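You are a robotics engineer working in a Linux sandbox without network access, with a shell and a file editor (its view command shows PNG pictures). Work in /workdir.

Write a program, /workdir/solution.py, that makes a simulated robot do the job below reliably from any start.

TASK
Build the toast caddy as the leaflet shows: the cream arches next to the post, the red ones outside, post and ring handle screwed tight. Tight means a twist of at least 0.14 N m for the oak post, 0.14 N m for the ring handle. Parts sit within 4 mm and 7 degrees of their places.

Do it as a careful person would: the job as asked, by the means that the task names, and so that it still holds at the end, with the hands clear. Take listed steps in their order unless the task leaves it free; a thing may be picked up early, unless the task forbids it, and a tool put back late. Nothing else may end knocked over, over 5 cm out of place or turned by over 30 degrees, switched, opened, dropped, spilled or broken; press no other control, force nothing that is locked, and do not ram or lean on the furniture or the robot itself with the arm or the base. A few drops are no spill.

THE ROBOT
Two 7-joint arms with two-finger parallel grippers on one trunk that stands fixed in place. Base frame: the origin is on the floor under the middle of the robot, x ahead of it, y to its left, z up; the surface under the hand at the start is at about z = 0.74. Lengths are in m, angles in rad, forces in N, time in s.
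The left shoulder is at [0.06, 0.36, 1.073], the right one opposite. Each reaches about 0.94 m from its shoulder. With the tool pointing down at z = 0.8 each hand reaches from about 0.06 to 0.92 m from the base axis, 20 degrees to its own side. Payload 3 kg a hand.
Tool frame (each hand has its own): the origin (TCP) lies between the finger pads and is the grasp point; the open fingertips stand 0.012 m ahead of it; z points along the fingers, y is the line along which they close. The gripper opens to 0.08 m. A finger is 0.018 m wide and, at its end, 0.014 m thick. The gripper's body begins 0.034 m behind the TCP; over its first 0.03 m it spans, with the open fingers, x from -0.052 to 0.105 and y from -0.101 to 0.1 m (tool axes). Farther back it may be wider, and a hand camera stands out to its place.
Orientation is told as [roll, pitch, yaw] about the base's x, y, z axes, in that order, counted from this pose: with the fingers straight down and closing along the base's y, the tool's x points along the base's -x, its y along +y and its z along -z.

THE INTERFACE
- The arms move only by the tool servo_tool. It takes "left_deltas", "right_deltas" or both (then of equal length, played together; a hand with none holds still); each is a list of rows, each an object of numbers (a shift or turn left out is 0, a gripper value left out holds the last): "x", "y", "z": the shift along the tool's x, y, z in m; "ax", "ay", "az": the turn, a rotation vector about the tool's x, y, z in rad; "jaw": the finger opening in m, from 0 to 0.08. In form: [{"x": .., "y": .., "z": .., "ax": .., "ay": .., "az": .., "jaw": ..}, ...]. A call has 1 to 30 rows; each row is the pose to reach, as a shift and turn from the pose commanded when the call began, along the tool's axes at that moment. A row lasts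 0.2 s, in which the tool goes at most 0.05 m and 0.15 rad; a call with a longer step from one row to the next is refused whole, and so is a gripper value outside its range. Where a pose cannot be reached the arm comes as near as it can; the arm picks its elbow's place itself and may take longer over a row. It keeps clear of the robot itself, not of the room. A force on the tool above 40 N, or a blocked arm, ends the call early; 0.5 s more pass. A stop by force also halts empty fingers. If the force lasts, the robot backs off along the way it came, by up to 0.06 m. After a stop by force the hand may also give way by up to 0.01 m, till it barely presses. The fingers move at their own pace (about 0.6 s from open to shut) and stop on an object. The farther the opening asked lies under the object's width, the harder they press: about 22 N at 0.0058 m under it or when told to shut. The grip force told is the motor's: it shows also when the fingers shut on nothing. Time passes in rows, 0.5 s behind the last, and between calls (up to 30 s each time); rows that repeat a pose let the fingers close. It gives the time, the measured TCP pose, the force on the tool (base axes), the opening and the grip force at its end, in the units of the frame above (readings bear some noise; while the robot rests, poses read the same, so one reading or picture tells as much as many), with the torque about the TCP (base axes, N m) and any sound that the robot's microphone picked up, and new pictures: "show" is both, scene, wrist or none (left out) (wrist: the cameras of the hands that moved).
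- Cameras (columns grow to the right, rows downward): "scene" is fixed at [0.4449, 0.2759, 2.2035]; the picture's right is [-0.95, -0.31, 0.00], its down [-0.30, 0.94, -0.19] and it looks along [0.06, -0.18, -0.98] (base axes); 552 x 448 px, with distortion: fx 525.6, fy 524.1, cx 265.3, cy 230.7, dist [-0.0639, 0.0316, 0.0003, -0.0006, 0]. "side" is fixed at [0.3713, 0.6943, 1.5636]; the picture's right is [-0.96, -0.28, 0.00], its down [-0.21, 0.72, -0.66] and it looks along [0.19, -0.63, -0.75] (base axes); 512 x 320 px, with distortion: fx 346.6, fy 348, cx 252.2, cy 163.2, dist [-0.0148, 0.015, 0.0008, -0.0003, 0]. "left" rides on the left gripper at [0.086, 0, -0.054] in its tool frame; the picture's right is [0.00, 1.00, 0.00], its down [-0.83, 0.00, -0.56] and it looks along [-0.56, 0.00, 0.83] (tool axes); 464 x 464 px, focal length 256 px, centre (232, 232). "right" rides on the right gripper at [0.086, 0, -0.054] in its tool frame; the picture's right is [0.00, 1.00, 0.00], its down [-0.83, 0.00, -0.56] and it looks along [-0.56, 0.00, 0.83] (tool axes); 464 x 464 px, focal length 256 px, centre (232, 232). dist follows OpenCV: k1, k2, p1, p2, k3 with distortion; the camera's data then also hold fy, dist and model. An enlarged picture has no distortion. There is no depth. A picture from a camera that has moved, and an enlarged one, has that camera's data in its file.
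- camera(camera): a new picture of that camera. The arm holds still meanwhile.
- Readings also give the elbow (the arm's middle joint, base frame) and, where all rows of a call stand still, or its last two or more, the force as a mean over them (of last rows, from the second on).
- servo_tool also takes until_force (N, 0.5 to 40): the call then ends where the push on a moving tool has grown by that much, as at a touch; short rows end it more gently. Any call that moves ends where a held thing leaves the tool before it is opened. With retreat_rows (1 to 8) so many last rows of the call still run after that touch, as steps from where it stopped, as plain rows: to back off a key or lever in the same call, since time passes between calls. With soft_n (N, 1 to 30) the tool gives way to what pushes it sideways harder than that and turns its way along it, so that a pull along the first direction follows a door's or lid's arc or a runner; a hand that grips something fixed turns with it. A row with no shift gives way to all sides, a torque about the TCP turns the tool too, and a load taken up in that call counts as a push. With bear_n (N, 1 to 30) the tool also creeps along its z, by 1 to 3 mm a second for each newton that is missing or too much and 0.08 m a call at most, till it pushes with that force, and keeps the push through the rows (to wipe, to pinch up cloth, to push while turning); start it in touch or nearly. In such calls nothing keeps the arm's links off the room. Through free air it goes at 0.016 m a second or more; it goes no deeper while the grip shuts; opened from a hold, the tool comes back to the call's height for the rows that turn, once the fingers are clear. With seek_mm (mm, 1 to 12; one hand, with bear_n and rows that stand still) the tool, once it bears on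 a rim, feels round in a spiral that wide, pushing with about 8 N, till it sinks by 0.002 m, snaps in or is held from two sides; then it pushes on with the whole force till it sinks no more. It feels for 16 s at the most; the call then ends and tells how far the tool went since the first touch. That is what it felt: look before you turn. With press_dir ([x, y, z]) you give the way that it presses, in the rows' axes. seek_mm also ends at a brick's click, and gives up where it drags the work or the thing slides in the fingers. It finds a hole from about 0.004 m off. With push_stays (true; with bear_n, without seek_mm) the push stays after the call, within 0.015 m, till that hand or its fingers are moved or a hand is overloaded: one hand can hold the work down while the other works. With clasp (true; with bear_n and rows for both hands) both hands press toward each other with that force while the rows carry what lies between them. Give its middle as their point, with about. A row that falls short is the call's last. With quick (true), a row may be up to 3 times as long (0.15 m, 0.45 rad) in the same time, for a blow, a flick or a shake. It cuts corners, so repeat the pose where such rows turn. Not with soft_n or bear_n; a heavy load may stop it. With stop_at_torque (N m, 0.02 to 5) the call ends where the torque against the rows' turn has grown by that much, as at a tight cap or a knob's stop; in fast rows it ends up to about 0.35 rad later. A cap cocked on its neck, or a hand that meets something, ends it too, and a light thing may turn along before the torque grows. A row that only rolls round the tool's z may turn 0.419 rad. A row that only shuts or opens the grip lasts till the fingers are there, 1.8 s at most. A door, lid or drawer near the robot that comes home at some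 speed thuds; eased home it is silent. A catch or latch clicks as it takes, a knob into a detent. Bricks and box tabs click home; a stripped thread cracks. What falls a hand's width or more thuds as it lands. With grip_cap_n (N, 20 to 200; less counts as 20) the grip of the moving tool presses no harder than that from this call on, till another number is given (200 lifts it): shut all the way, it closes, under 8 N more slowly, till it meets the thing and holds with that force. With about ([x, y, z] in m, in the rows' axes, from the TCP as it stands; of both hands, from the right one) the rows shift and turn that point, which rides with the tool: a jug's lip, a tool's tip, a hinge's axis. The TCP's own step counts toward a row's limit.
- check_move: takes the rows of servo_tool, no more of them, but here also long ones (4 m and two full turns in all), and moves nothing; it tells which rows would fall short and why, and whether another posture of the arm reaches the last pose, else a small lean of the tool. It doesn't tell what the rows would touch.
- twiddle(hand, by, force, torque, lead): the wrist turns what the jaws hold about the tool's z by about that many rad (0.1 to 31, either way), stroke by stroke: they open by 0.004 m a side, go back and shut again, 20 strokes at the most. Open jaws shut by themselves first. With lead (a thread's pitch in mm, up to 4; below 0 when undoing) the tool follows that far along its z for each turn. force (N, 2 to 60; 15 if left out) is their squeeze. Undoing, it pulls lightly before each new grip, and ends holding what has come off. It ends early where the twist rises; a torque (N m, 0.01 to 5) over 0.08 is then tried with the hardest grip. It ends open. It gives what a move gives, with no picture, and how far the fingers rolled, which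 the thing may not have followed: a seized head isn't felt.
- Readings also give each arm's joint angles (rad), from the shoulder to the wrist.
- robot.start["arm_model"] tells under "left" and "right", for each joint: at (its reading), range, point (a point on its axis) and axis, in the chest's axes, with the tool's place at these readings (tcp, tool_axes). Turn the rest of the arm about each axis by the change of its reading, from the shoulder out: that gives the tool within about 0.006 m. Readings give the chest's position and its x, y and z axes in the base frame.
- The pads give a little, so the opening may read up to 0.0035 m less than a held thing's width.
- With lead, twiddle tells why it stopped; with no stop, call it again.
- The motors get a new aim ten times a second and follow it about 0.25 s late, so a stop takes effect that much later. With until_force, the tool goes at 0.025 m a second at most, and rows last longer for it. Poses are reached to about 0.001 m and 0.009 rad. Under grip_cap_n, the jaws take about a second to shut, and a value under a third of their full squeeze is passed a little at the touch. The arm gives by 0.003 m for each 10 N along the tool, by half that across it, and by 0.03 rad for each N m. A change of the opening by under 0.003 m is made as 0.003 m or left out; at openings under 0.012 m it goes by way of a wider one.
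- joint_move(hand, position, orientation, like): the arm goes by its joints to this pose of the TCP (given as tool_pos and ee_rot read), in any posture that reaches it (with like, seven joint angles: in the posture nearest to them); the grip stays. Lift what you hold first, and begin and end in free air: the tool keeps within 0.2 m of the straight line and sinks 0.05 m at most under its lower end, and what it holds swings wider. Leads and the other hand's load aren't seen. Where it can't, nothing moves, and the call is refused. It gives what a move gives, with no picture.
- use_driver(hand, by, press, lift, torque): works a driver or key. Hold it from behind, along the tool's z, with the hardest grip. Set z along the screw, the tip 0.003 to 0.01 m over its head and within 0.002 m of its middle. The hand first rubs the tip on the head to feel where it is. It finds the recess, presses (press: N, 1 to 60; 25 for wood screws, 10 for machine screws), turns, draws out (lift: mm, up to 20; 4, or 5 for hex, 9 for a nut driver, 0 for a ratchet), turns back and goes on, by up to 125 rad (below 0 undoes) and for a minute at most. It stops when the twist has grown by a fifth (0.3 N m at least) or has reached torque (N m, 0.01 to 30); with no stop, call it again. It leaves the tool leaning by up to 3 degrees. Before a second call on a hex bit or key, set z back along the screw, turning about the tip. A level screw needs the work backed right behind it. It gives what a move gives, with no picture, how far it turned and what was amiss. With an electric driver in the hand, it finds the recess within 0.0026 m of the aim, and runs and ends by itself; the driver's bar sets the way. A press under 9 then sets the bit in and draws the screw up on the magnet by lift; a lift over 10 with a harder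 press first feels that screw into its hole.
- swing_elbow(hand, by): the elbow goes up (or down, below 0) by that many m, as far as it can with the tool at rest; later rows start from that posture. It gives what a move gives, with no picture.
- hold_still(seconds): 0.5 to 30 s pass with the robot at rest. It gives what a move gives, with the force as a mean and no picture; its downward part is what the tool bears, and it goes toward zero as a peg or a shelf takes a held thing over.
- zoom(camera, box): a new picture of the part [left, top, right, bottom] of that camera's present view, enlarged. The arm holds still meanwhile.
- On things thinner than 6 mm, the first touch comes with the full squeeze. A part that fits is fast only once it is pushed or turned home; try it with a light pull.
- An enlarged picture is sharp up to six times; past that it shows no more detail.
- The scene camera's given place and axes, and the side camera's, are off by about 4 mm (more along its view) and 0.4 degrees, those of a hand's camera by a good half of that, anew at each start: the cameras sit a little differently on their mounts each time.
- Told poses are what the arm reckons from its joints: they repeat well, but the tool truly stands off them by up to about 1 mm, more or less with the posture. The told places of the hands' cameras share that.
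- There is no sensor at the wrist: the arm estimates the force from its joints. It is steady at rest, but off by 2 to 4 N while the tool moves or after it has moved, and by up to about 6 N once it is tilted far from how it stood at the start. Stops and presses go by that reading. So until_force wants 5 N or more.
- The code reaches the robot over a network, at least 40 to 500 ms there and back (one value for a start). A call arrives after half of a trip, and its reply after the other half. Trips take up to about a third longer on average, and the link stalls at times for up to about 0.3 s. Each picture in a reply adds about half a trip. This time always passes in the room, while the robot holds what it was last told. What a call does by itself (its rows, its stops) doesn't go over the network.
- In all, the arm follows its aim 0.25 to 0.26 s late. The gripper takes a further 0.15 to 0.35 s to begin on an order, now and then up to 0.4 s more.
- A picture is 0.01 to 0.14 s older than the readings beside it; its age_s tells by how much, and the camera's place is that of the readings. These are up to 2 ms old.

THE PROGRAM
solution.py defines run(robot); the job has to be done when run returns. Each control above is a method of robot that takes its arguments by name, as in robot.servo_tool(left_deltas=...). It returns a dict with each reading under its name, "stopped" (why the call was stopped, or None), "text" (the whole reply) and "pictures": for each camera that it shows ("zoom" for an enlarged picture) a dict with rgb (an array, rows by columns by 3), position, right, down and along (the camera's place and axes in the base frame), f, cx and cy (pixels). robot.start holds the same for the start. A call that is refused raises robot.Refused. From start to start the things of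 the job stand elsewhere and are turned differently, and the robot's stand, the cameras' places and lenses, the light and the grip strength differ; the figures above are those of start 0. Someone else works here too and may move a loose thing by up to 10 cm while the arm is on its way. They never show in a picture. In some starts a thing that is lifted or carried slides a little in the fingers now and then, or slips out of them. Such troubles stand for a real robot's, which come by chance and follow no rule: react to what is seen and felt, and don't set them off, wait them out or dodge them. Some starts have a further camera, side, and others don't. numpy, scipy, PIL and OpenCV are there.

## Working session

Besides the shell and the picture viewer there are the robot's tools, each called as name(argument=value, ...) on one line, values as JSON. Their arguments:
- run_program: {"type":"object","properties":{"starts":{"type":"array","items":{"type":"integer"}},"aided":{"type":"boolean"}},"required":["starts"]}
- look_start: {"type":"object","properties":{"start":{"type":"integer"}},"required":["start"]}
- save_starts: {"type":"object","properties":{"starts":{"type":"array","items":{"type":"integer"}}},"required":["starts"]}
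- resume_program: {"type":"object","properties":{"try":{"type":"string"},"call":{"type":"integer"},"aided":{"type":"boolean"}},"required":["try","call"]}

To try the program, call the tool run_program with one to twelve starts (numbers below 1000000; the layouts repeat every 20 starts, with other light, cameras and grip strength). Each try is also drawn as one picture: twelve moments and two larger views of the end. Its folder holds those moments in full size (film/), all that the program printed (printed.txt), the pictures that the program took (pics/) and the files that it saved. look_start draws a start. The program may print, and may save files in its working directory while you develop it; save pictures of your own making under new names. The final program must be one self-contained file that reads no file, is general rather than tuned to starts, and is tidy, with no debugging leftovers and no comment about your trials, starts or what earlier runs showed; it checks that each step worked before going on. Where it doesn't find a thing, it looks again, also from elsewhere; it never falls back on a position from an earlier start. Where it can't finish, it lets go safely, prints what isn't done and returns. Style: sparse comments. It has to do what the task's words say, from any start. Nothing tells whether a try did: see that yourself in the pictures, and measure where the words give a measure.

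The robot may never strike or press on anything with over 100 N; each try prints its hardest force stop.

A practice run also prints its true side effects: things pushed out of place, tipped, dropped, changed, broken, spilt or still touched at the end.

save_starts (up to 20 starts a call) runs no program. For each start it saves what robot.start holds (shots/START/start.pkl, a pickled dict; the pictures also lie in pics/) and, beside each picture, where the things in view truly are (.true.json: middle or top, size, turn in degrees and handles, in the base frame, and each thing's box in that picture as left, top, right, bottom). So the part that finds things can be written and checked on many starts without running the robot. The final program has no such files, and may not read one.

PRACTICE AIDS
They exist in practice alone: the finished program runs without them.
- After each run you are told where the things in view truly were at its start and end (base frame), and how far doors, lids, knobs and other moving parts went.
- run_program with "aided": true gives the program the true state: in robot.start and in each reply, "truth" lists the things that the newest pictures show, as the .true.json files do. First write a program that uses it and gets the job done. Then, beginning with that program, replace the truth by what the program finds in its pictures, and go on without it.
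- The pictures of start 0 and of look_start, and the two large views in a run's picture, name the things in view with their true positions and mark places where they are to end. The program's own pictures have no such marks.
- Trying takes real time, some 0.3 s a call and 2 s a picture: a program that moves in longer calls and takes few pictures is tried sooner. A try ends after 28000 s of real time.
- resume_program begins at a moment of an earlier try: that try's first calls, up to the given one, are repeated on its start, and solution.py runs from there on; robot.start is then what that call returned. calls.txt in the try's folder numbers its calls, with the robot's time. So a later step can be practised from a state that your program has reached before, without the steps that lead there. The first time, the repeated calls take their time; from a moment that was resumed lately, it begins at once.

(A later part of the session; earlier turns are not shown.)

View /workdir/dev/m.png

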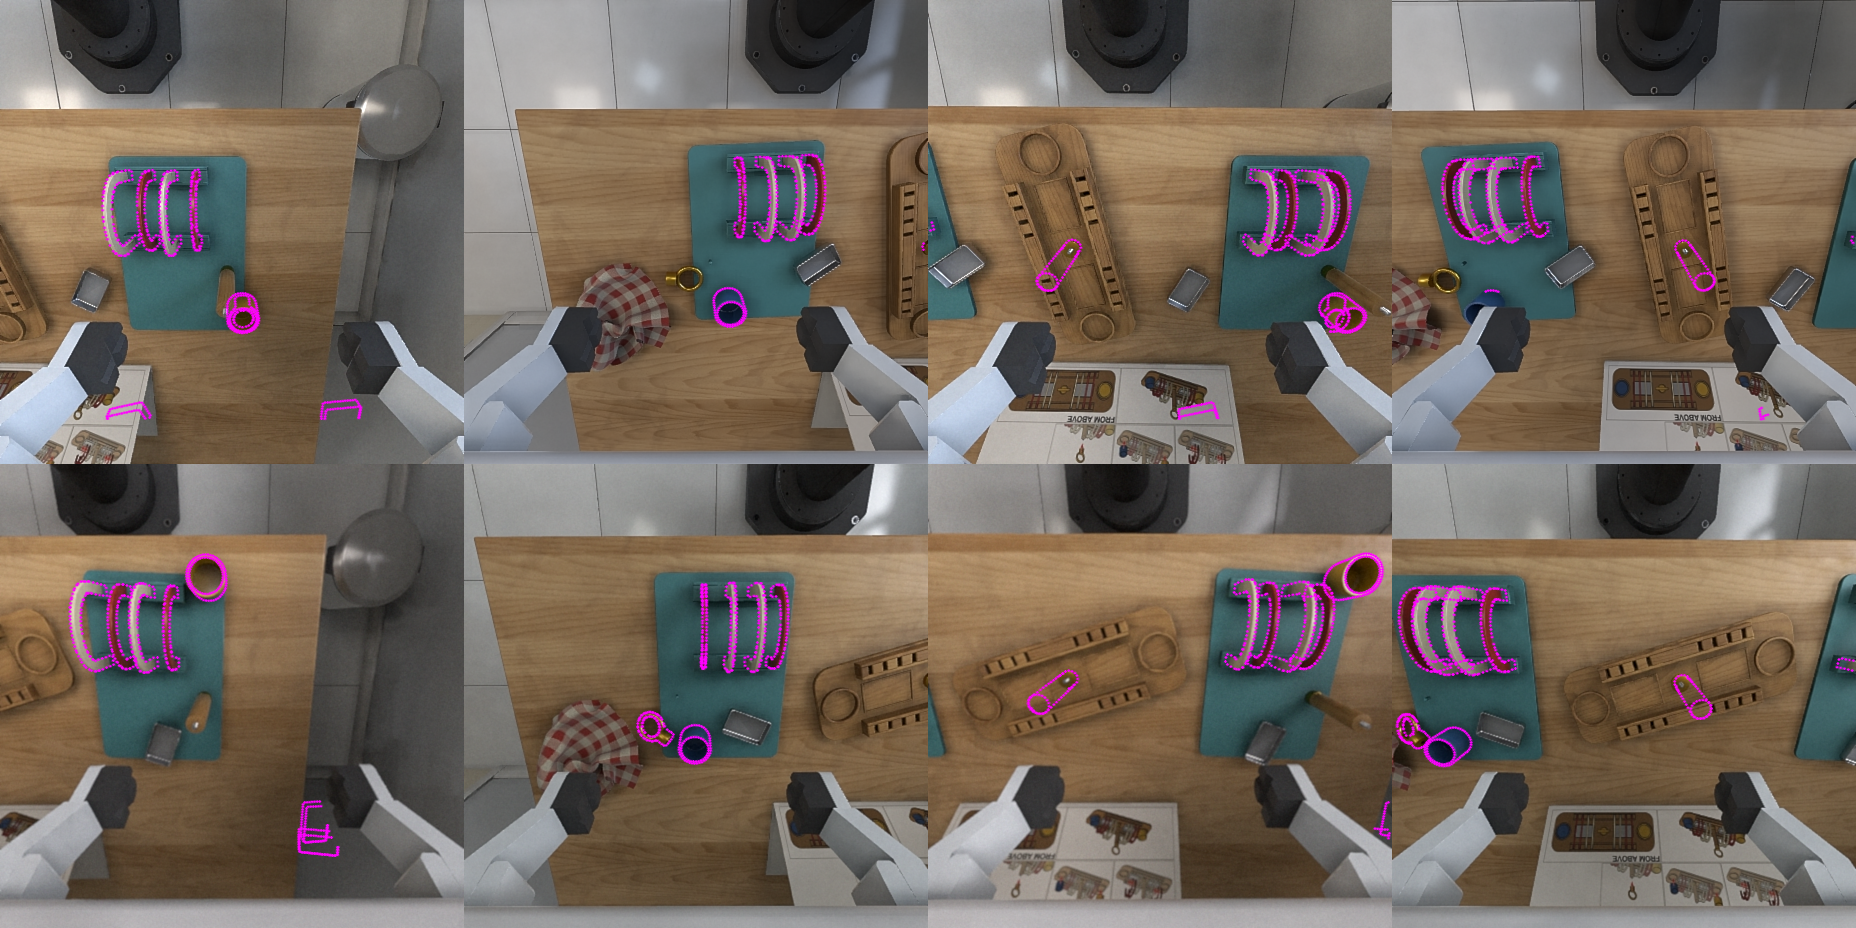

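```bash
cd /workdir && ls && ls dev runs && cat dev/p1.py
```

```text
dev
pics
runs
shots
solution.py
start0
dev:
ba.py
basic.py
cal005.pkl
calib.py
col.py
collect.py
data.py
geo1.py
geo2.py
m.png
m2.png
mont.py
off.py
p1.py
p2.py
scenes0.png
scenes1.png
t_base.py
t_find.py
truth.py

runs:
002_start0
003_start0
004_start0
005_start20
005_start21
005_start22
005_start23
005_start24
005_start25
005_start26
005_start27
005_start28
005_start29
import cv2
import numpy as np
from scipy.optimize import least_squares
from scipy.spatial import cKDTree
from scipy.spatial.transform import Rotation

TABLE = 0.740
UP = np.array([0.0, 0.0, 1.0])


class Trouble(Exception):
    """A step did not work."""


# ---------------------------------------------------------------- geometry

def turn(vector):
    return Rotation.from_rotvec(vector).as_matrix()


def rotvec(R):
    return Rotation.from_matrix(R).as_rotvec()


def pose(p=(0, 0, 0), R=None):
    T = np.eye(4)
    T[:3, 3] = p
    if R is not None:
        T[:3, :3] = R
    return T


def shift(x=0.0, y=0.0, z=0.0):
    return pose((x, y, z))


def rx(a):
    return pose(R=turn([a, 0, 0]))


def ry(a):
    return pose(R=turn([0, a, 0]))


def rz(a):
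    return pose(R=turn([0, 0, a]))


def inv(T):
    return pose(-T[:3, :3].T @ T[:3, 3], T[:3, :3].T)


def apply(T, points):
    return np.asarray(points) @ T[:3, :3].T + T[:3, 3]


def unit(v):
    return v / np.maximum(np.linalg.norm(v, axis=-1, keepdims=True), 1e-12)


def yaw_of(T):
    return np.arctan2(T[1, 0], T[0, 0])


def gap(A, B):
    return np.linalg.norm(A[:3, 3] - B[:3, 3]), np.linalg.norm(rotvec(A[:3, :3].T @ B[:3, :3]))


def swing(a, b):
    """Rotation vector of the shortest turn from direction a to direction b."""
    axis = np.cross(a, b)
    return unit(axis) * np.arctan2(np.linalg.norm(axis), a @ b)


DOWN = ry(np.pi)
LENS = pose((0.0856, 0, -0.0547), np.array([[0, -0.827, -0.562], [1, 0, 0], [0, -0.562, 0.827]]))


def tool_down(p, yaw=0.0, pitch=0.0):
    return pose(p) @ rz(yaw) @ ry(pitch) @ DOWN


def looking_at(point, distance, yaw=0.0, pitch=0.0):
    """Tool pose that has the point in the middle of the hand's picture."""
    T = tool_down((0, 0, 0), yaw, pitch)
    return pose(point - apply(T @ LENS, [0, 0, distance])) @ T


# ---------------------------------------------------------------- arms

class Arm:
    def __init__(self, job, name):
        self.job, self.robot, self.name = job, job.robot, name
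        self.side = 1 if name == "left" else -1
        start = self.robot.start
        model = start["arm_model"][name]
        chest = pose(start["chest position"], np.array(start["chest axes"]).T)
        self.q0 = np.array(model["at"])
        self.limits = np.array(model["range"])
        self.points = apply(chest, model["point"])
        self.axes = np.array(model["axis"]) @ chest[:3, :3].T
        self.tcp0 = chest @ pose(model["tcp"], np.array(model["tool_axes"]).T)
        self.mount = np.zeros(6)

    def read(self, what):
        return np.array(self.job.state[f"{self.name}_{what}"])

    @property
    def tool(self):
        R = Rotation.from_euler("xyz", self.read("ee_rot")).as_matrix()
        return pose(self.read("tool_pos"), R) @ DOWN

    @property
    def width(self):
        return float(self.read("gripper_width"))

    def forward(self, q):
        T, points, axes = np.eye(4), [], []
        turns = turn(self.axes * (q - self.q0)[:, None])
        for point, axis, R in zip(self.points, self.axes, turns):
            points.append(apply(T, point))
            axes.append(T[:3, :3] @ axis)
            T = T @ pose(point - R @ point, R)
        return T @ self.tcp0, np.array(points), np.array(axes)

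    def solve(self, goal):
        """Joint angles with the elbow up, and how far they are from the arm's limits."""
        q = self.q0.copy()
        q[[2, 4]] = 0
        reach = goal[:2, 3] - self.points[0, :2]
        q[0] = np.arctan2(reach[1], reach[0]) * self.axes[0, 2]
        T, _, axes = self.forward(q)
        upright = turn(swing(T[:3, 2], goal[:3, 2])) @ T[:3, :3]
        q[6] += rotvec(goal[:3, :3] @ upright.T) @ goal[:3, 2] * np.sign(axes[6] @ T[:3, 2])
        for _ in range(25):
            T, points, axes = self.forward(q)
            error = np.r_[goal[:3, 3] - T[:3, 3], 0.3 * rotvec(goal[:3, :3] @ T[:3, :3].T)]
            if np.linalg.norm(error) < 5e-4:
                break
            J = np.r_[np.cross(axes, T[:3, 3] - points).T, 0.3 * axes.T] * [1, 1, 0.4, 1, 1, 1, 1]
            step = J.T @ np.linalg.solve(J @ J.T + 1e-4 * np.eye(6), error) * [1, 1, 0.4, 1, 1, 1, 1]
            q += step * min(1, 0.5 / np.abs(step).max())
        else:
            return q, -1.0
        middle = self.limits[6].mean()
        q[6] = middle + (q[6] - middle + np.pi) % (2 * np.pi) - np.pi
        margin = np.minimum(q - self.limits[:, 0], self.limits[:, 1] - q)
        margin[3] -= 0.35
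        return q, margin.min()

    def path(self, goals, speed=1.0):
        """Poses of single rows through the goals; the wrist rolls the way its joint allows."""
        T, wrist, poses = self.tool, self.read("joint angles")[6], []
        for goal in goals:
            lean = swing(T[:3, 2], goal[:3, 2])
            roll = rotvec((turn(lean) @ T[:3, :3]).T @ goal[:3, :3])[2]
            move = goal[:3, 3] - T[:3, 3]
            if abs(roll) > 0.3 or np.linalg.norm(move[:2]) > 0.1:
                end = self.solve(goal)[0][6]
                sense = np.sign(self.axes[6] @ self.tcp0[:3, 2])
                roll += 2 * np.pi * np.round((sense * (end - wrist) - roll) / (2 * np.pi))
                wrist = end
            angle = np.hypot(np.linalg.norm(lean), roll)
            count = int(np.ceil(max(np.linalg.norm(move) / 0.048, angle / 0.14, 1e-3) / speed))
            for s in np.arange(1, count + 1) / count:
                poses.append(pose(T[:3, 3] + s * move, turn(s * lean) @ T[:3, :3]) @ rz(s * roll))
            T = goal
        return poses

    def rows(self, origin, poses, jaw=None):
        rows = []
        for T in poses:
            D = inv(origin) @ T
            row = dict(zip(("x", "y", "z", "ax", "ay", "az"), map(float, np.r_[D[:3, 3], rotvec(D[:3, :3])])))
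            if jaw is not None:
                row["jaw"] = float(np.clip(jaw, 0, 0.08))
            rows.append(row)
        return rows

    def play(self, poses, jaw=None, **options):
        origin = self.tool
        for k in range(0, len(poses), 30):
            rows = self.rows(origin, poses[k:k + 30], jaw)
            if self.job.call("servo_tool", **{self.name + "_deltas": rows}, **options)["stopped"]:
                return False
            origin = poses[k:k + 30][-1]
        return True

    def go(self, *goals, jaw=None, speed=1.0, **options):
        return self.play(self.path(goals, speed), jaw, **options)

    def jaw(self, width):
        self.play([self.tool], width)
        return self.width
```

```bash
cd /workdir && cat dev/p2.py
```

```text
# ---------------------------------------------------------------- shapes, as lists of convex pieces

def box(x, y, z):
    return np.array([[a, b, c] for a in x for b in y for c in z], float)


def circle(r, z, n=32):
    a = np.arange(n) * 2 * np.pi / n
    return np.c_[r * np.cos(a), r * np.sin(a), np.full(n, z)]


def cylinder(r, z0, z1):
    return np.r_[circle(r, z0), circle(r, z1)]


def rounded(x, y, r, z):
    corner = circle(r, z, 16)
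    return np.concatenate([corner[(4 * k + np.arange(5)) % 16] + [sx * (x - r), sy * (y - r), 0]
                           for k, (sx, sy) in enumerate(((1, 1), (-1, 1), (-1, -1), (1, -1)))])


def chain(sections):
    return [np.r_[a, b] for a, b in zip(sections, sections[1:])]


def arch_pieces(height):
    def section(c, s, z):
        return np.array([[a * c, y, z + b * s] for a, b in ((0.059, 0.047), (0.045, 0.033)) for y in (-0.0025, 0.0025)])
    bow = [section(np.cos(a), np.sin(a), height - 0.047) for a in np.linspace(0, np.pi, 15)]
    return chain([section(1, 0, 0), *bow, section(-1, 0, 0)])


def ring_pieces():
    tube = circle(0.004, 0, 10) + [0.022, 0, 0]
    return chain([apply(shift(z=0.040) @ ry(a), tube) for a in np.linspace(0, 2 * np.pi, 21)])


def finger_pieces(width):
    pieces = []
    for s in (1, -1):
        def section(half, inner, outer, z):
            return box((-half, half), (s * (width / 2 + inner), s * (width / 2 + outer)), (z,))
        pieces += chain([section(0.009, 0, 0.014, 0.012), section(0.009, 0, 0.014, -0.007)])
        pieces += chain([section(0.0105, 0.008, 0.0145, -0.007), section(0.0105, 0.012, 0.025, -0.025),
                         section(0.0105, 0.006, 0.025, -0.036)])
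    return pieces


PALM = [box((-0.021, 0.021), (-0.101, 0.101), (-0.034, -0.11)), box((-0.052, -0.02), (-0.015, 0.015), (-0.04, -0.078)),
        box((0.068, 0.106), (-0.014, 0.014), (-0.034, -0.075)), box((0.03, 0.08), (-0.006, 0.006), (-0.06, -0.1)),
        cylinder(0.046, -0.1, -0.25), box((-0.06, 0.06), (-0.09, 0.09), (-0.11, -0.16))]


def cloud(pieces, spacing, count=4000):
    """Points spread through convex pieces, about so far apart."""
    rng, points = np.random.default_rng(0), []
    for piece in pieces:
        corners = piece[rng.integers(len(piece), size=(count, 3))]
        inner = np.einsum("nk,nkd->nd", rng.dirichlet([0.6] * 3, count), corners)
        points.append(np.r_[piece, inner])
    points = np.concatenate(points)
    return points[np.unique(np.round(points / spacing), axis=0, return_index=True)[1]]


class Kind:
    """A sort of thing: pieces with their materials, sharp rims, and the ways in which it can lie."""

    def __init__(self, name, pieces, materials, rests, rims=()):
        self.name, self.pieces, self.rests, self.rims = name, pieces, rests, rims
        self.materials = [materials] * len(pieces) if isinstance(materials, str) else materials
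        corners = np.concatenate(pieces)
        self.centre = (corners.min(0) + corners.max(0)) / 2
        self.radius = np.linalg.norm(corners - self.centre, axis=1).max()
        self.cloud = cloud(pieces, max(0.003, self.radius / 30))
        rng = np.random.default_rng(0)
        self.samples = {}
        for material in dict.fromkeys(self.materials):
            own = [p for p, m in zip(pieces, self.materials) if m == material]
            points = np.concatenate([0.8 * p + 0.2 * p.mean(0) for p in own] + [[p.mean(0) for p in own]])
            self.samples[material] = points[rng.permutation(len(points))[:40]]


STANDING = [np.eye(4)]
TALL = Kind("cream arch", arch_pieces(0.095), "cream", STANDING + [rx(np.pi / 2)])
LOW = Kind("red arch", arch_pieces(0.074), "red", STANDING + [rx(np.pi / 2)])
POST = Kind("oak post", [cylinder(0.0125, 0, 0.016), cylinder(0.0125, 0.016, 0.112), cylinder(0.003, 0.112, 0.124)],
            ["brass", "wood", "steel"], STANDING + [rx(np.pi / 2)], [circle(0.0125, 0.112)])
TRAY = Kind("crumb tray", [np.r_[rounded(0.037, 0.023, 0.004, 0), rounded(0.037, 0.023, 0.004, 0.015)]], "steel",
            STANDING + [rx(np.pi), rx(np.pi / 2)], [rounded(0.037, 0.023, 0.004, 0.015)])
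BUTTER, JAM = (Kind(name, [cylinder(0.026, 0, 0.04)], material, STANDING + [rx(np.pi / 2), rx(np.pi)], [circle(0.0225, 0.04)])
               for name, material in (("butter pot", "brass"), ("jam pot", "blue")))
RING = Kind("ring handle", [cylinder(0.0125, 0, 0.016)] + ring_pieces(), "brass", [rx(1.75), rx(1.57), rx(1.4), rx(1.94)] + STANDING)
LEAFLET = Kind("leaflet", [np.r_[box((0,), (-0.21, 0.21), (0,)), box((0.134,), (-0.21, 0.21), (0.265,))]], "paper", STANDING)

# The base's frame lies on the table under the stud, x along the base.
DECK, RAIL, SEAT = 0.012, 0.030, 0.018
SLOTS, TRAY_X, POT_X = (0.040, 0.062, 0.084, 0.106), 0.073, 0.153
BASE_PIECES = [box((-0.188, 0.188), (-0.068, 0.068), (0, DECK))] + [box((-0.12, 0.12), (s * 0.039, s * 0.0645), (DECK, RAIL)) for s in (1, -1)]


def base_edges():
    """Points on the base's upper edges, and the directions from them onto the bright top faces."""
    points, inward = [], []

    def line(a, b, z, n, toward):
        for p in np.linspace(a, b, n):
            points.append([*p, z])
            inward.append([*toward, 0])

    for sx in (1, -1):
        for sy in (1, -1):
            for x in SLOTS:
                for s in (1, -1):
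                    line((sx * x + s * 0.003, sy * 0.047), (sx * x + s * 0.003, sy * 0.057), RAIL, 3, (s, 0))
                    line((sx * x - 0.001, sy * 0.052 + s * 0.0078), (sx * x + 0.001, sy * 0.052 + s * 0.0078), RAIL, 2, (0, s))
            line((sx * 0.008, sy * 0.039), (sx * 0.115, sy * 0.039), RAIL, 6, (0, sy))
            line((sx * 0.12, sy * 0.043), (sx * 0.12, sy * 0.061), RAIL, 3, (-sx, 0))
            line((sx * 0.042, sy * 0.0243), (sx * 0.104, sy * 0.0243), DECK + 0.003, 4, (0, sy))
            line((sx * TRAY_X + sy * 0.0384, -0.018), (sx * TRAY_X + sy * 0.0384, 0.018), DECK + 0.003, 4, (sy, 0))
        for r, s in ((0.0274, 1), (0.031, -1)):
            for p in circle(1, 0, 20):
                line(p[:2] * r + [sx * POT_X, 0], p[:2] * r + [sx * POT_X, 0], DECK + 0.008, 1, s * p[:2])
    return np.array(points), np.array(inward, float)


BASE_POINTS, BASE_INWARD = base_edges()


# ---------------------------------------------------------------- pictures

# Ranges of log(red / green) and log(green / blue), with the softness of their borders.
MATERIALS = {"wood": (0.13, 0.40, 0.22, 0.62, 0.03), "cream": (-0.06, 0.125, 0.045, 0.225, 0.015),
             "red": (0.36, 3, -0.15, 0.36, 0.04), "steel": (-0.13, 0.09, -0.12, 0.085, 0.02),
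             "paper": (-0.06, 0.10, -0.05, 0.16, 0.02), "brass": (-0.3, 0.7, 0.56, 4, 0.04),
             "blue": (-1.5, 0.0, -2, -0.15, 0.03), "teal": (-1, -0.22, -0.14, 0.12, 0.03)}
WOOD = np.array([0.225, 0.33])


def sample(image, uv):
    """Interpolated values at pixel positions; zero outside."""
    grid = (uv.reshape(-1, 2) - 0.5).astype(np.float32)
    count = len(grid)
    grid = np.r_[grid, np.zeros((-count % 1024, 2), np.float32)].reshape(-1, 1024, 2)
    values = cv2.remap(image, np.clip(grid, -9, 9999), None, cv2.INTER_LINEAR)
    return values.reshape(-1, *image.shape[2:])[:count].reshape(*uv.shape[:-1], *image.shape[2:])


class View:
    def __init__(self, picture, arm):
        self.arm, self.tool, self.f = arm, arm.tool, picture["f"]
        u, _, vt = np.linalg.svd(np.c_[picture["right"], picture["down"], picture["along"]])
        self.told = pose(picture["position"], u @ vt)
        self.middle = np.array([picture["cx"], picture["cy"]])
        self.rgb = cv2.GaussianBlur(picture["rgb"].astype(np.float32), (0, 0), 0.7)
        log = np.log(self.rgb + 6)
        self.light = log.mean(2)
        self.tint = log[..., :2] - log[..., 1:]
        self.masks = {}
        self.free = np.ones(self.light.shape, np.float32)
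        self.free[[0, 1, -2, -1]] = self.free[:, [0, 1, -2, -1]] = 0
        palm = box((-0.021, 0.021), (-0.08, 0.08), (-0.033, -0.04))
        self.hide(finger_pieces(arm.width) + [palm], self.told @ inv(LENS), 0.025)

    @property
    def lens(self):
        return self.told @ pose(self.arm.mount[:3], turn(self.arm.mount[3:]))

    def project(self, points, lens=None):
        lens = self.lens if lens is None else lens
        local = (points - lens[:3, 3]) @ lens[:3, :3]
        return local[..., :2] / np.maximum(local[..., 2:], 0.01) * self.f + self.middle

    def scale(self, points):
        """Metres a pixel."""
        return np.maximum(apply(inv(self.lens), points)[..., 2], 0.01) / self.f

    def ground(self, uv, z):
        lens = self.lens
        rays = np.c_[(uv - self.middle) / self.f, np.ones(len(uv))] @ lens[:3, :3].T
        return lens[:3, 3] + rays * ((z - lens[2, 3]) / np.minimum(rays[:, 2], -0.05))[:, None]

    def draw(self, pieces, T):
        image, lens = np.zeros(self.light.shape, np.float32), inv(T) @ self.lens
        for piece in pieces:
            hull = cv2.convexHull(np.clip((self.project(piece, lens) - 0.5) * 16, -1e5, 1e5).astype(np.int32))
            cv2.fillConvexPoly(image, hull, 1, shift=4)
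        return image

    def hide(self, pieces, T, margin=0.008):
        size = 2 * int(margin * self.f) + 1
        self.free = self.free * (1 - cv2.dilate(self.draw(pieces, T), np.ones((size, size), np.uint8)))

    def mask(self, material):
        if material not in self.masks:
            a0, a1, b0, b1, soft = MATERIALS[material]
            tint = self.tint - self.arm.cast
            inside = np.minimum(tint - [a0, b0], [a1, b1] - tint).min(2)
            self.masks[material] = np.clip(0.5 + inside / (2 * soft), 0, 1).astype(np.float32)
        return self.masks[material]


def outline(view, kind, T):
    """Points on a thing's outline (in its own frame), their outward normals in the picture, and their materials."""
    lens = inv(T) @ view.lens
    spacing = max(2.5, kind.radius / view.scale(apply(T, kind.centre)) / 14)
    points, normals, materials = [], [], []
    for piece, material in [*zip(kind.pieces, kind.materials), *((rim, "") for rim in kind.rims if lens[2, 3] > rim[0, 2] + 0.02)]:
        uv = view.project(piece, lens)
        order = cv2.convexHull(uv.astype(np.float32), returnPoints=False)[:, 0]
        order = np.r_[order, order[0]]
        steps = np.diff(uv[order], axis=0)
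        arc = np.r_[0, np.cumsum(np.linalg.norm(steps, axis=1))]
        at = np.linspace(0, arc[-1], int(np.clip(arc[-1] / spacing, 4, 200)) + 1)[:-1] + 1e-6
        k = np.clip(np.searchsorted(arc, at) - 1, 0, len(steps) - 1)
        s = ((at - arc[k]) / np.maximum(arc[k + 1] - arc[k], 1e-9))[:, None]
        points.append(piece[order[k]] * (1 - s) + piece[order[k + 1]] * s)
        normals.append(unit(steps[k] @ [[0, -1], [1, 0]]))
        materials += [material] * len(k)
    points, normals, materials = np.concatenate(points), np.concatenate(normals), np.array(materials)
    uv = view.project(points, lens)
    outer = sample(view.draw(kind.pieces, T), uv + 2 * normals) < 0.3
    keep = (outer | (materials == "")) & (sample(view.free, uv) > 0.99)
    return points[keep], normals[keep], materials[keep]


def strongest(response, offsets, reach):
    """Place and height of each row's best peak, near ones preferred."""
    peaks = (response[:, 1:-1] >= response[:, :-2]) & (response[:, 1:-1] >= response[:, 2:])
    k = np.argmax(response[:, 1:-1] * peaks * np.exp(-0.7 * (offsets[1:-1] / reach) ** 2), axis=1) + 1
    a, b, c = (response[np.arange(len(k)), k + d] for d in (-1, 0, 1))
    fine = np.clip(0.5 * (a - c) / np.minimum(a - 2 * b + c, -1e-9), -0.5, 0.5)
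    return offsets[k] + fine * (offsets[1] - offsets[0]), b * peaks[np.arange(len(k)), k - 1]


def probe(view, world, normals, reach):
    """Pixel positions across edges, their offsets, and the reach in pixels."""
    reach = max(2.0, reach / np.median(view.scale(world)))
    offsets = np.arange(-np.ceil(reach) - 1, np.ceil(reach) + 2)
    return view.project(world)[:, None] + offsets[:, None] * normals[:, None], offsets, reach


def slope(image, uv, normals):
    along = normals @ [[0, 1.5], [-1.5, 0]]
    return sum(sample(image, uv + (normals + k * along)[:, None]) - sample(image, uv - (normals - k * along)[:, None])
               for k in (-1, 0, 1)) / 3


class Match:
    """Model points with the edge places found for them in one view."""

    def __init__(self, view, points, normals, uv, found, weight):
        self.view, self.points, self.normals, self.weight = view, points, normals, weight
        self.target = uv + found[:, None] * normals

    def misses(self, T, lens=None):
        world = apply(T, self.points)
        return ((self.view.project(world, lens) - self.target) * self.normals).sum(1) * self.view.scale(world)


def match_thing(view, kind, T, reach):
    points, normals, materials = outline(view, kind, T)
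    if len(points) < 6:
        return None
    uv, offsets, reach = probe(view, apply(T, points), normals, reach)
    response = np.sqrt(np.linalg.norm(slope(view.rgb, uv, normals), axis=2) / 60)
    for material in set(materials) - {""}:
        own, mask = materials == material, view.mask(material)
        inner, outer = (sum(sample(mask, uv[own] + s * d * normals[own, None]) for d in (1.5, 3)) / 2 for s in (-1, 1))
        response[own] *= (0.1 + 0.9 * inner) * (1 - (0.4 if material == "wood" else 0.85) * outer)
    found, strength = strongest(response * sample(view.free, uv), offsets, reach)
    return Match(view, points, normals, uv[:, len(offsets) // 2], found, np.clip(strength / 0.4, 0, 1) ** 2)


def match_base(view, T, reach):
    world = apply(T, BASE_POINTS)
    uv = view.project(world)
    keep = sample(view.free, uv) > 0.99
    if keep.sum() < 10:
        return None
    inward = BASE_INWARD[keep] @ T[:3, :3].T
    normals = unit(view.project(world[keep] + 1e-3 * np.cross(inward, UP)) - uv[keep]) @ [[0, -1], [1, 0]]
    normals *= np.sign((normals * (view.project(world[keep] + 1e-3 * inward) - uv[keep])).sum(1))[:, None]
    uv, offsets, reach = probe(view, world[keep], normals, reach)
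    response = np.maximum(slope(view.rgb.mean(2), uv, normals), 0) * sample(view.free, uv)
    response *= sample(view.mask("wood"), uv + 2.5 * normals[:, None])
    found, strength = strongest(response, offsets, reach)
    return Match(view, BASE_POINTS[keep], normals, uv[:, len(offsets) // 2], found, np.clip(strength / 25, 0, 1))


def nudged(T, centre, step):
    return T @ pose(centre + step[:3], turn(step[3:])) @ pose(-centre)


def refine(matcher, views, T, centre, spread, reaches, guess=None):
    """Fit a pose to edges; spread is how far each freedom (own axes) may be from the guess. Gives the share that fits."""
    guess = T if guess is None else guess
    D = pose(-centre) @ inv(guess) @ T @ pose(centre)
    x, spread, share = np.r_[D[:3, 3], rotvec(D[:3, :3])], np.array(spread), 0.0
    for reach in reaches:
        matches = [m for m in (matcher(v, nudged(guess, centre, x), reach) for v in views) if m]
        if not matches:
            return T, 0.0
        pixel = np.concatenate([m.view.scale(apply(T, m.points)) for m in matches])
        noise = np.maximum(0.5 * pixel, max(reach / 5, 2e-4))
        weight = np.concatenate([m.weight * min(1, 40 / len(m.weight)) for m in matches])

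        def misses(x):
            moved = nudged(guess, centre, x)
            return np.concatenate([m.misses(moved) for m in matches])

        r = misses(x)
        J = np.array([(misses(x + 1e-5 * e) - r) / 1e-5 for e in np.eye(6)]).T
        step = np.zeros(6)
        for k in range(6):
            w = weight / noise ** 2 / (1 + ((r + J @ step) / (noise * max(1.5, 5 - k))) ** 2) ** 2
            step = -np.linalg.solve((J.T * w) @ J + np.diag(spread ** -2.0), (J.T * w) @ r + x / spread ** 2)
        x = x + step
        strong = np.concatenate([m.weight for m in matches]) > 0.3
        share = np.mean(strong & (np.abs(r + J @ step) < np.maximum(1.2 * pixel, 7e-4)))
    return nudged(guess, centre, x), share


def fit_base(views, T, spread=(0.005, 0.005, 0.001, 0.002, 0.002, 0.03), reaches=(0.004, 0.002, 0.0012, 0.001)):
    return refine(match_base, views, T, np.zeros(3), spread, reaches)


def fit_thing(views, kind, T, spread, reaches=(0.006, 0.004, 0.002, 0.0012), guess=None):
    return refine(lambda v, T, reach: match_thing(v, kind, T, reach), views, T, kind.centre, spread, reaches, guess)


def find_base(views):
    """Correlate the base's edges with the pictures, laid flat at the height of each."""
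    cell = 0.002
    xs, ys = np.arange(0.15, 1.0, cell), np.arange(-0.55, 0.55, cell)
    grid = np.stack(np.meshgrid(xs, ys, indexing="ij"), -1)
    slopes = {}
    for z in set(BASE_POINTS[:, 2]):
        total, seen = 0, 0
        for view in views:
            uv = view.project(np.dstack([grid, np.full(grid.shape[:2], TABLE + z)]))
            light = cv2.GaussianBlur(sample(view.light, uv), (0, 0), 0.6)
            free = cv2.erode(sample(view.free, uv), np.ones((5, 5), np.uint8))
            wood = cv2.dilate(sample(view.mask("wood"), uv), np.ones((3, 3), np.uint8))
            total, seen = total + np.tanh(np.array(np.gradient(light)) / 0.15) * free * wood, seen + free
        slopes[z] = (total / np.maximum(seen, 1)).astype(np.float32)
    best, pad = (0, None), 100
    for yaw in np.radians(np.arange(-90, 90, 1.5)):
        cells = np.round(apply(rz(yaw), BASE_POINTS)[:, :2] / cell).astype(int) + pad
        score = np.zeros((len(xs) - 2 * pad, len(ys) - 2 * pad), np.float32)
        for (i, j), z, (a, b, _) in zip(cells, BASE_POINTS[:, 2], apply(rz(yaw), BASE_INWARD)):
            gx, gy = slopes[z][:, i:i + score.shape[0], j:j + score.shape[1]]
            score += np.float32(a) * gx + np.float32(b) * gy
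        i, j = np.unravel_index(score.argmax(), score.shape)
        if score[i, j] > best[0]:
            best = score[i, j], shift(xs[i + pad], ys[j + pad], TABLE) @ rz(yaw)
    return fit_base(views, best[1]) if best[0] else (None, 0.0)


def calibrate(views, base):
    """Find how a hand's camera sits on its mount, from views of the base."""
    arm = views[0].arm
    fits = [fit_base([view], base, (0.005, 0.005, 0.005, 0.01, 0.01, 0.02), (0.006, 0.004, 0.002, 0.0012)) for view in views]
    matches = [match_base(view, T, 0.001) for view, (T, share) in zip(views, fits) if share > 0.3]
    spread = np.r_[[0.003] * 3, [0.005] * 3, 0.01, 0.01, 0.0007, 3e-4, 3e-4, 0.03, ([5e-4] * 3 + [1e-3] * 3) * len(matches)]

    def misses(x):
        steps = (x * spread).reshape(-1, 6)
        T, out = nudged(base, np.zeros(3), steps[1]), [x]
        for m, error in zip(matches, steps[2:]):
            r = m.misses(T, nudged(m.view.told, np.zeros(3), steps[0] + error)) / 3e-4
            out.append(np.sign(r) * np.sqrt(0.4 * m.weight * np.log1p(r ** 2)))
        return np.concatenate(out)

    steps = (least_squares(misses, np.zeros(len(spread))).x * spread).reshape(-1, 6)
    arm.mount = steps[0]
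    return nudged(base, np.zeros(3), steps[1]), len(matches)


def small_patches(view, kind, material):
    """The material's mask without areas that are too broad to be this kind of thing."""
    mask = view.mask(material) * view.free
    if material == "wood" or kind is LEAFLET:
        return mask
    broad = 0.075 if kind in (TRAY, BUTTER, JAM) else 0.04
    size = int(broad * view.f / (view.lens[2, 3] - TABLE - 0.03)) | 1
    return mask - cv2.morphologyEx(cv2.blur(mask, (3, 3)), cv2.MORPH_OPEN, np.ones((size, size), np.uint8))


def coverage(views, masks, kind, poses):
    """For each pose, how well the thing's inside shows its own colours."""
    score = 1.0
    for material, points in kind.samples.items():
        world = np.einsum("nij,mj->nmi", poses[:, :3, :3], points) + poses[:, None, :3, 3]
        hit, seen = 0, 0
        for view, own in zip(views, masks):
            uv = view.project(world)
            hit, seen = hit + sample(own[material], uv).mean(1), seen + sample(view.free, uv).mean(1)
        share = hit / np.maximum(seen, 0.75)
        score = score * (share if material == kind.materials[0] else 0.5 + share / 2)
    return score


def turns_about(axis, angles):
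    poses = np.tile(np.eye(4), (len(angles), 1, 1))
    poses[:, :3, :3] = turn(np.outer(angles, axis))
    return poses


def find(views, kind, rests, count=1, near=None, tries=5000):
    """Poses at which things of this kind show, best first, each with a mark from 0 to 1."""
    rng, material = np.random.default_rng(1), kind.materials[0]
    masks = [{m: small_patches(view, kind, m) for m in kind.samples} for view in views]
    poses = []
    for view, own in zip(views, masks):
        size = int(0.12 * view.f / (view.lens[2, 3] - TABLE))
        on_table = cv2.blur(view.mask("wood") + view.mask("teal"), (size, size)) > 0.25
        pixels = np.argwhere((cv2.blur(own[material], (3, 3)) > 0.55) & on_table)[:, ::-1] + 0.5
        if near is not None:
            pixels = pixels[np.linalg.norm(view.ground(pixels, near[0][2])[:, :2] - near[0][:2], axis=1) < near[1] + kind.radius]
        for rest in rests if len(pixels) else ():
            lowest = apply(rest, np.concatenate(kind.pieces))[:, 2].min()
            T = turns_about(UP, rng.uniform(-np.pi, np.pi, tries)) @ rest
            T[:, 2, 3] = TABLE - lowest + rng.choice([0, 0.008] if kind is not LEAFLET else [0], tries)
            points = kind.samples[material][rng.integers(len(kind.samples[material]), size=tries)]
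            points = np.einsum("nij,nj->ni", T[:, :3, :3], points) + T[:, :3, 3]
            T[:, :3, 3] += view.ground(pixels[rng.integers(len(pixels), size=tries)], points[:, 2]) - points
            poses.append(T)
    if not poses:
        return []
    poses = np.concatenate(poses)
    score, found = coverage(views, masks, kind, poses), []
    for _ in range(2 * count + 3 * len(rests)):
        if score.max() < 0.2:
            break
        T = poses[score.argmax()]
        alike = (np.linalg.norm(poses[:, :3, 3] - T[:3, 3], axis=1) < 0.015) & (np.abs(poses[:, 2, 2] - T[2, 2]) < 0.5)
        score[alike] = 0
        for size in (1, 0.6, 0.4, 0.25):
            centre = apply(T, kind.centre)
            others = pose(centre) @ turns_about(UP, rng.normal(0, 0.2 * size, 200)) @ pose(-centre) @ T
            others[:, :2, 3] += rng.normal(0, 0.08 * size * kind.radius, (200, 2))
            T = others[coverage(views, masks, kind, others).argmax()]
        T, share = fit_thing(views, kind, T, slack(kind, T), (0.008, 0.005, 0.003))
        found.append((share * coverage(views, masks, kind, T[None])[0], T))
    best = []
    for mark, T in sorted(found, key=lambda item: -item[0]):
        if all(np.linalg.norm(apply(T, kind.centre) - apply(other, kind.centre)) > 0.017 for _, other in best):
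            best.append((mark, T))
    return best[:count]


def slack(kind, T):
    """How loosely a resting thing's guess is held in a fit, along and about its own axes."""
    upright = np.abs(T[2, :3]) > 0.8
    rigid = kind is LEAFLET or (kind in (TALL, LOW, POST) and T[2, 2] > 0.9)
    return np.r_[np.where(upright, 0.003, 0.01), np.where(upright, 0.2, 0.02 if rigid else 0.12)]
```

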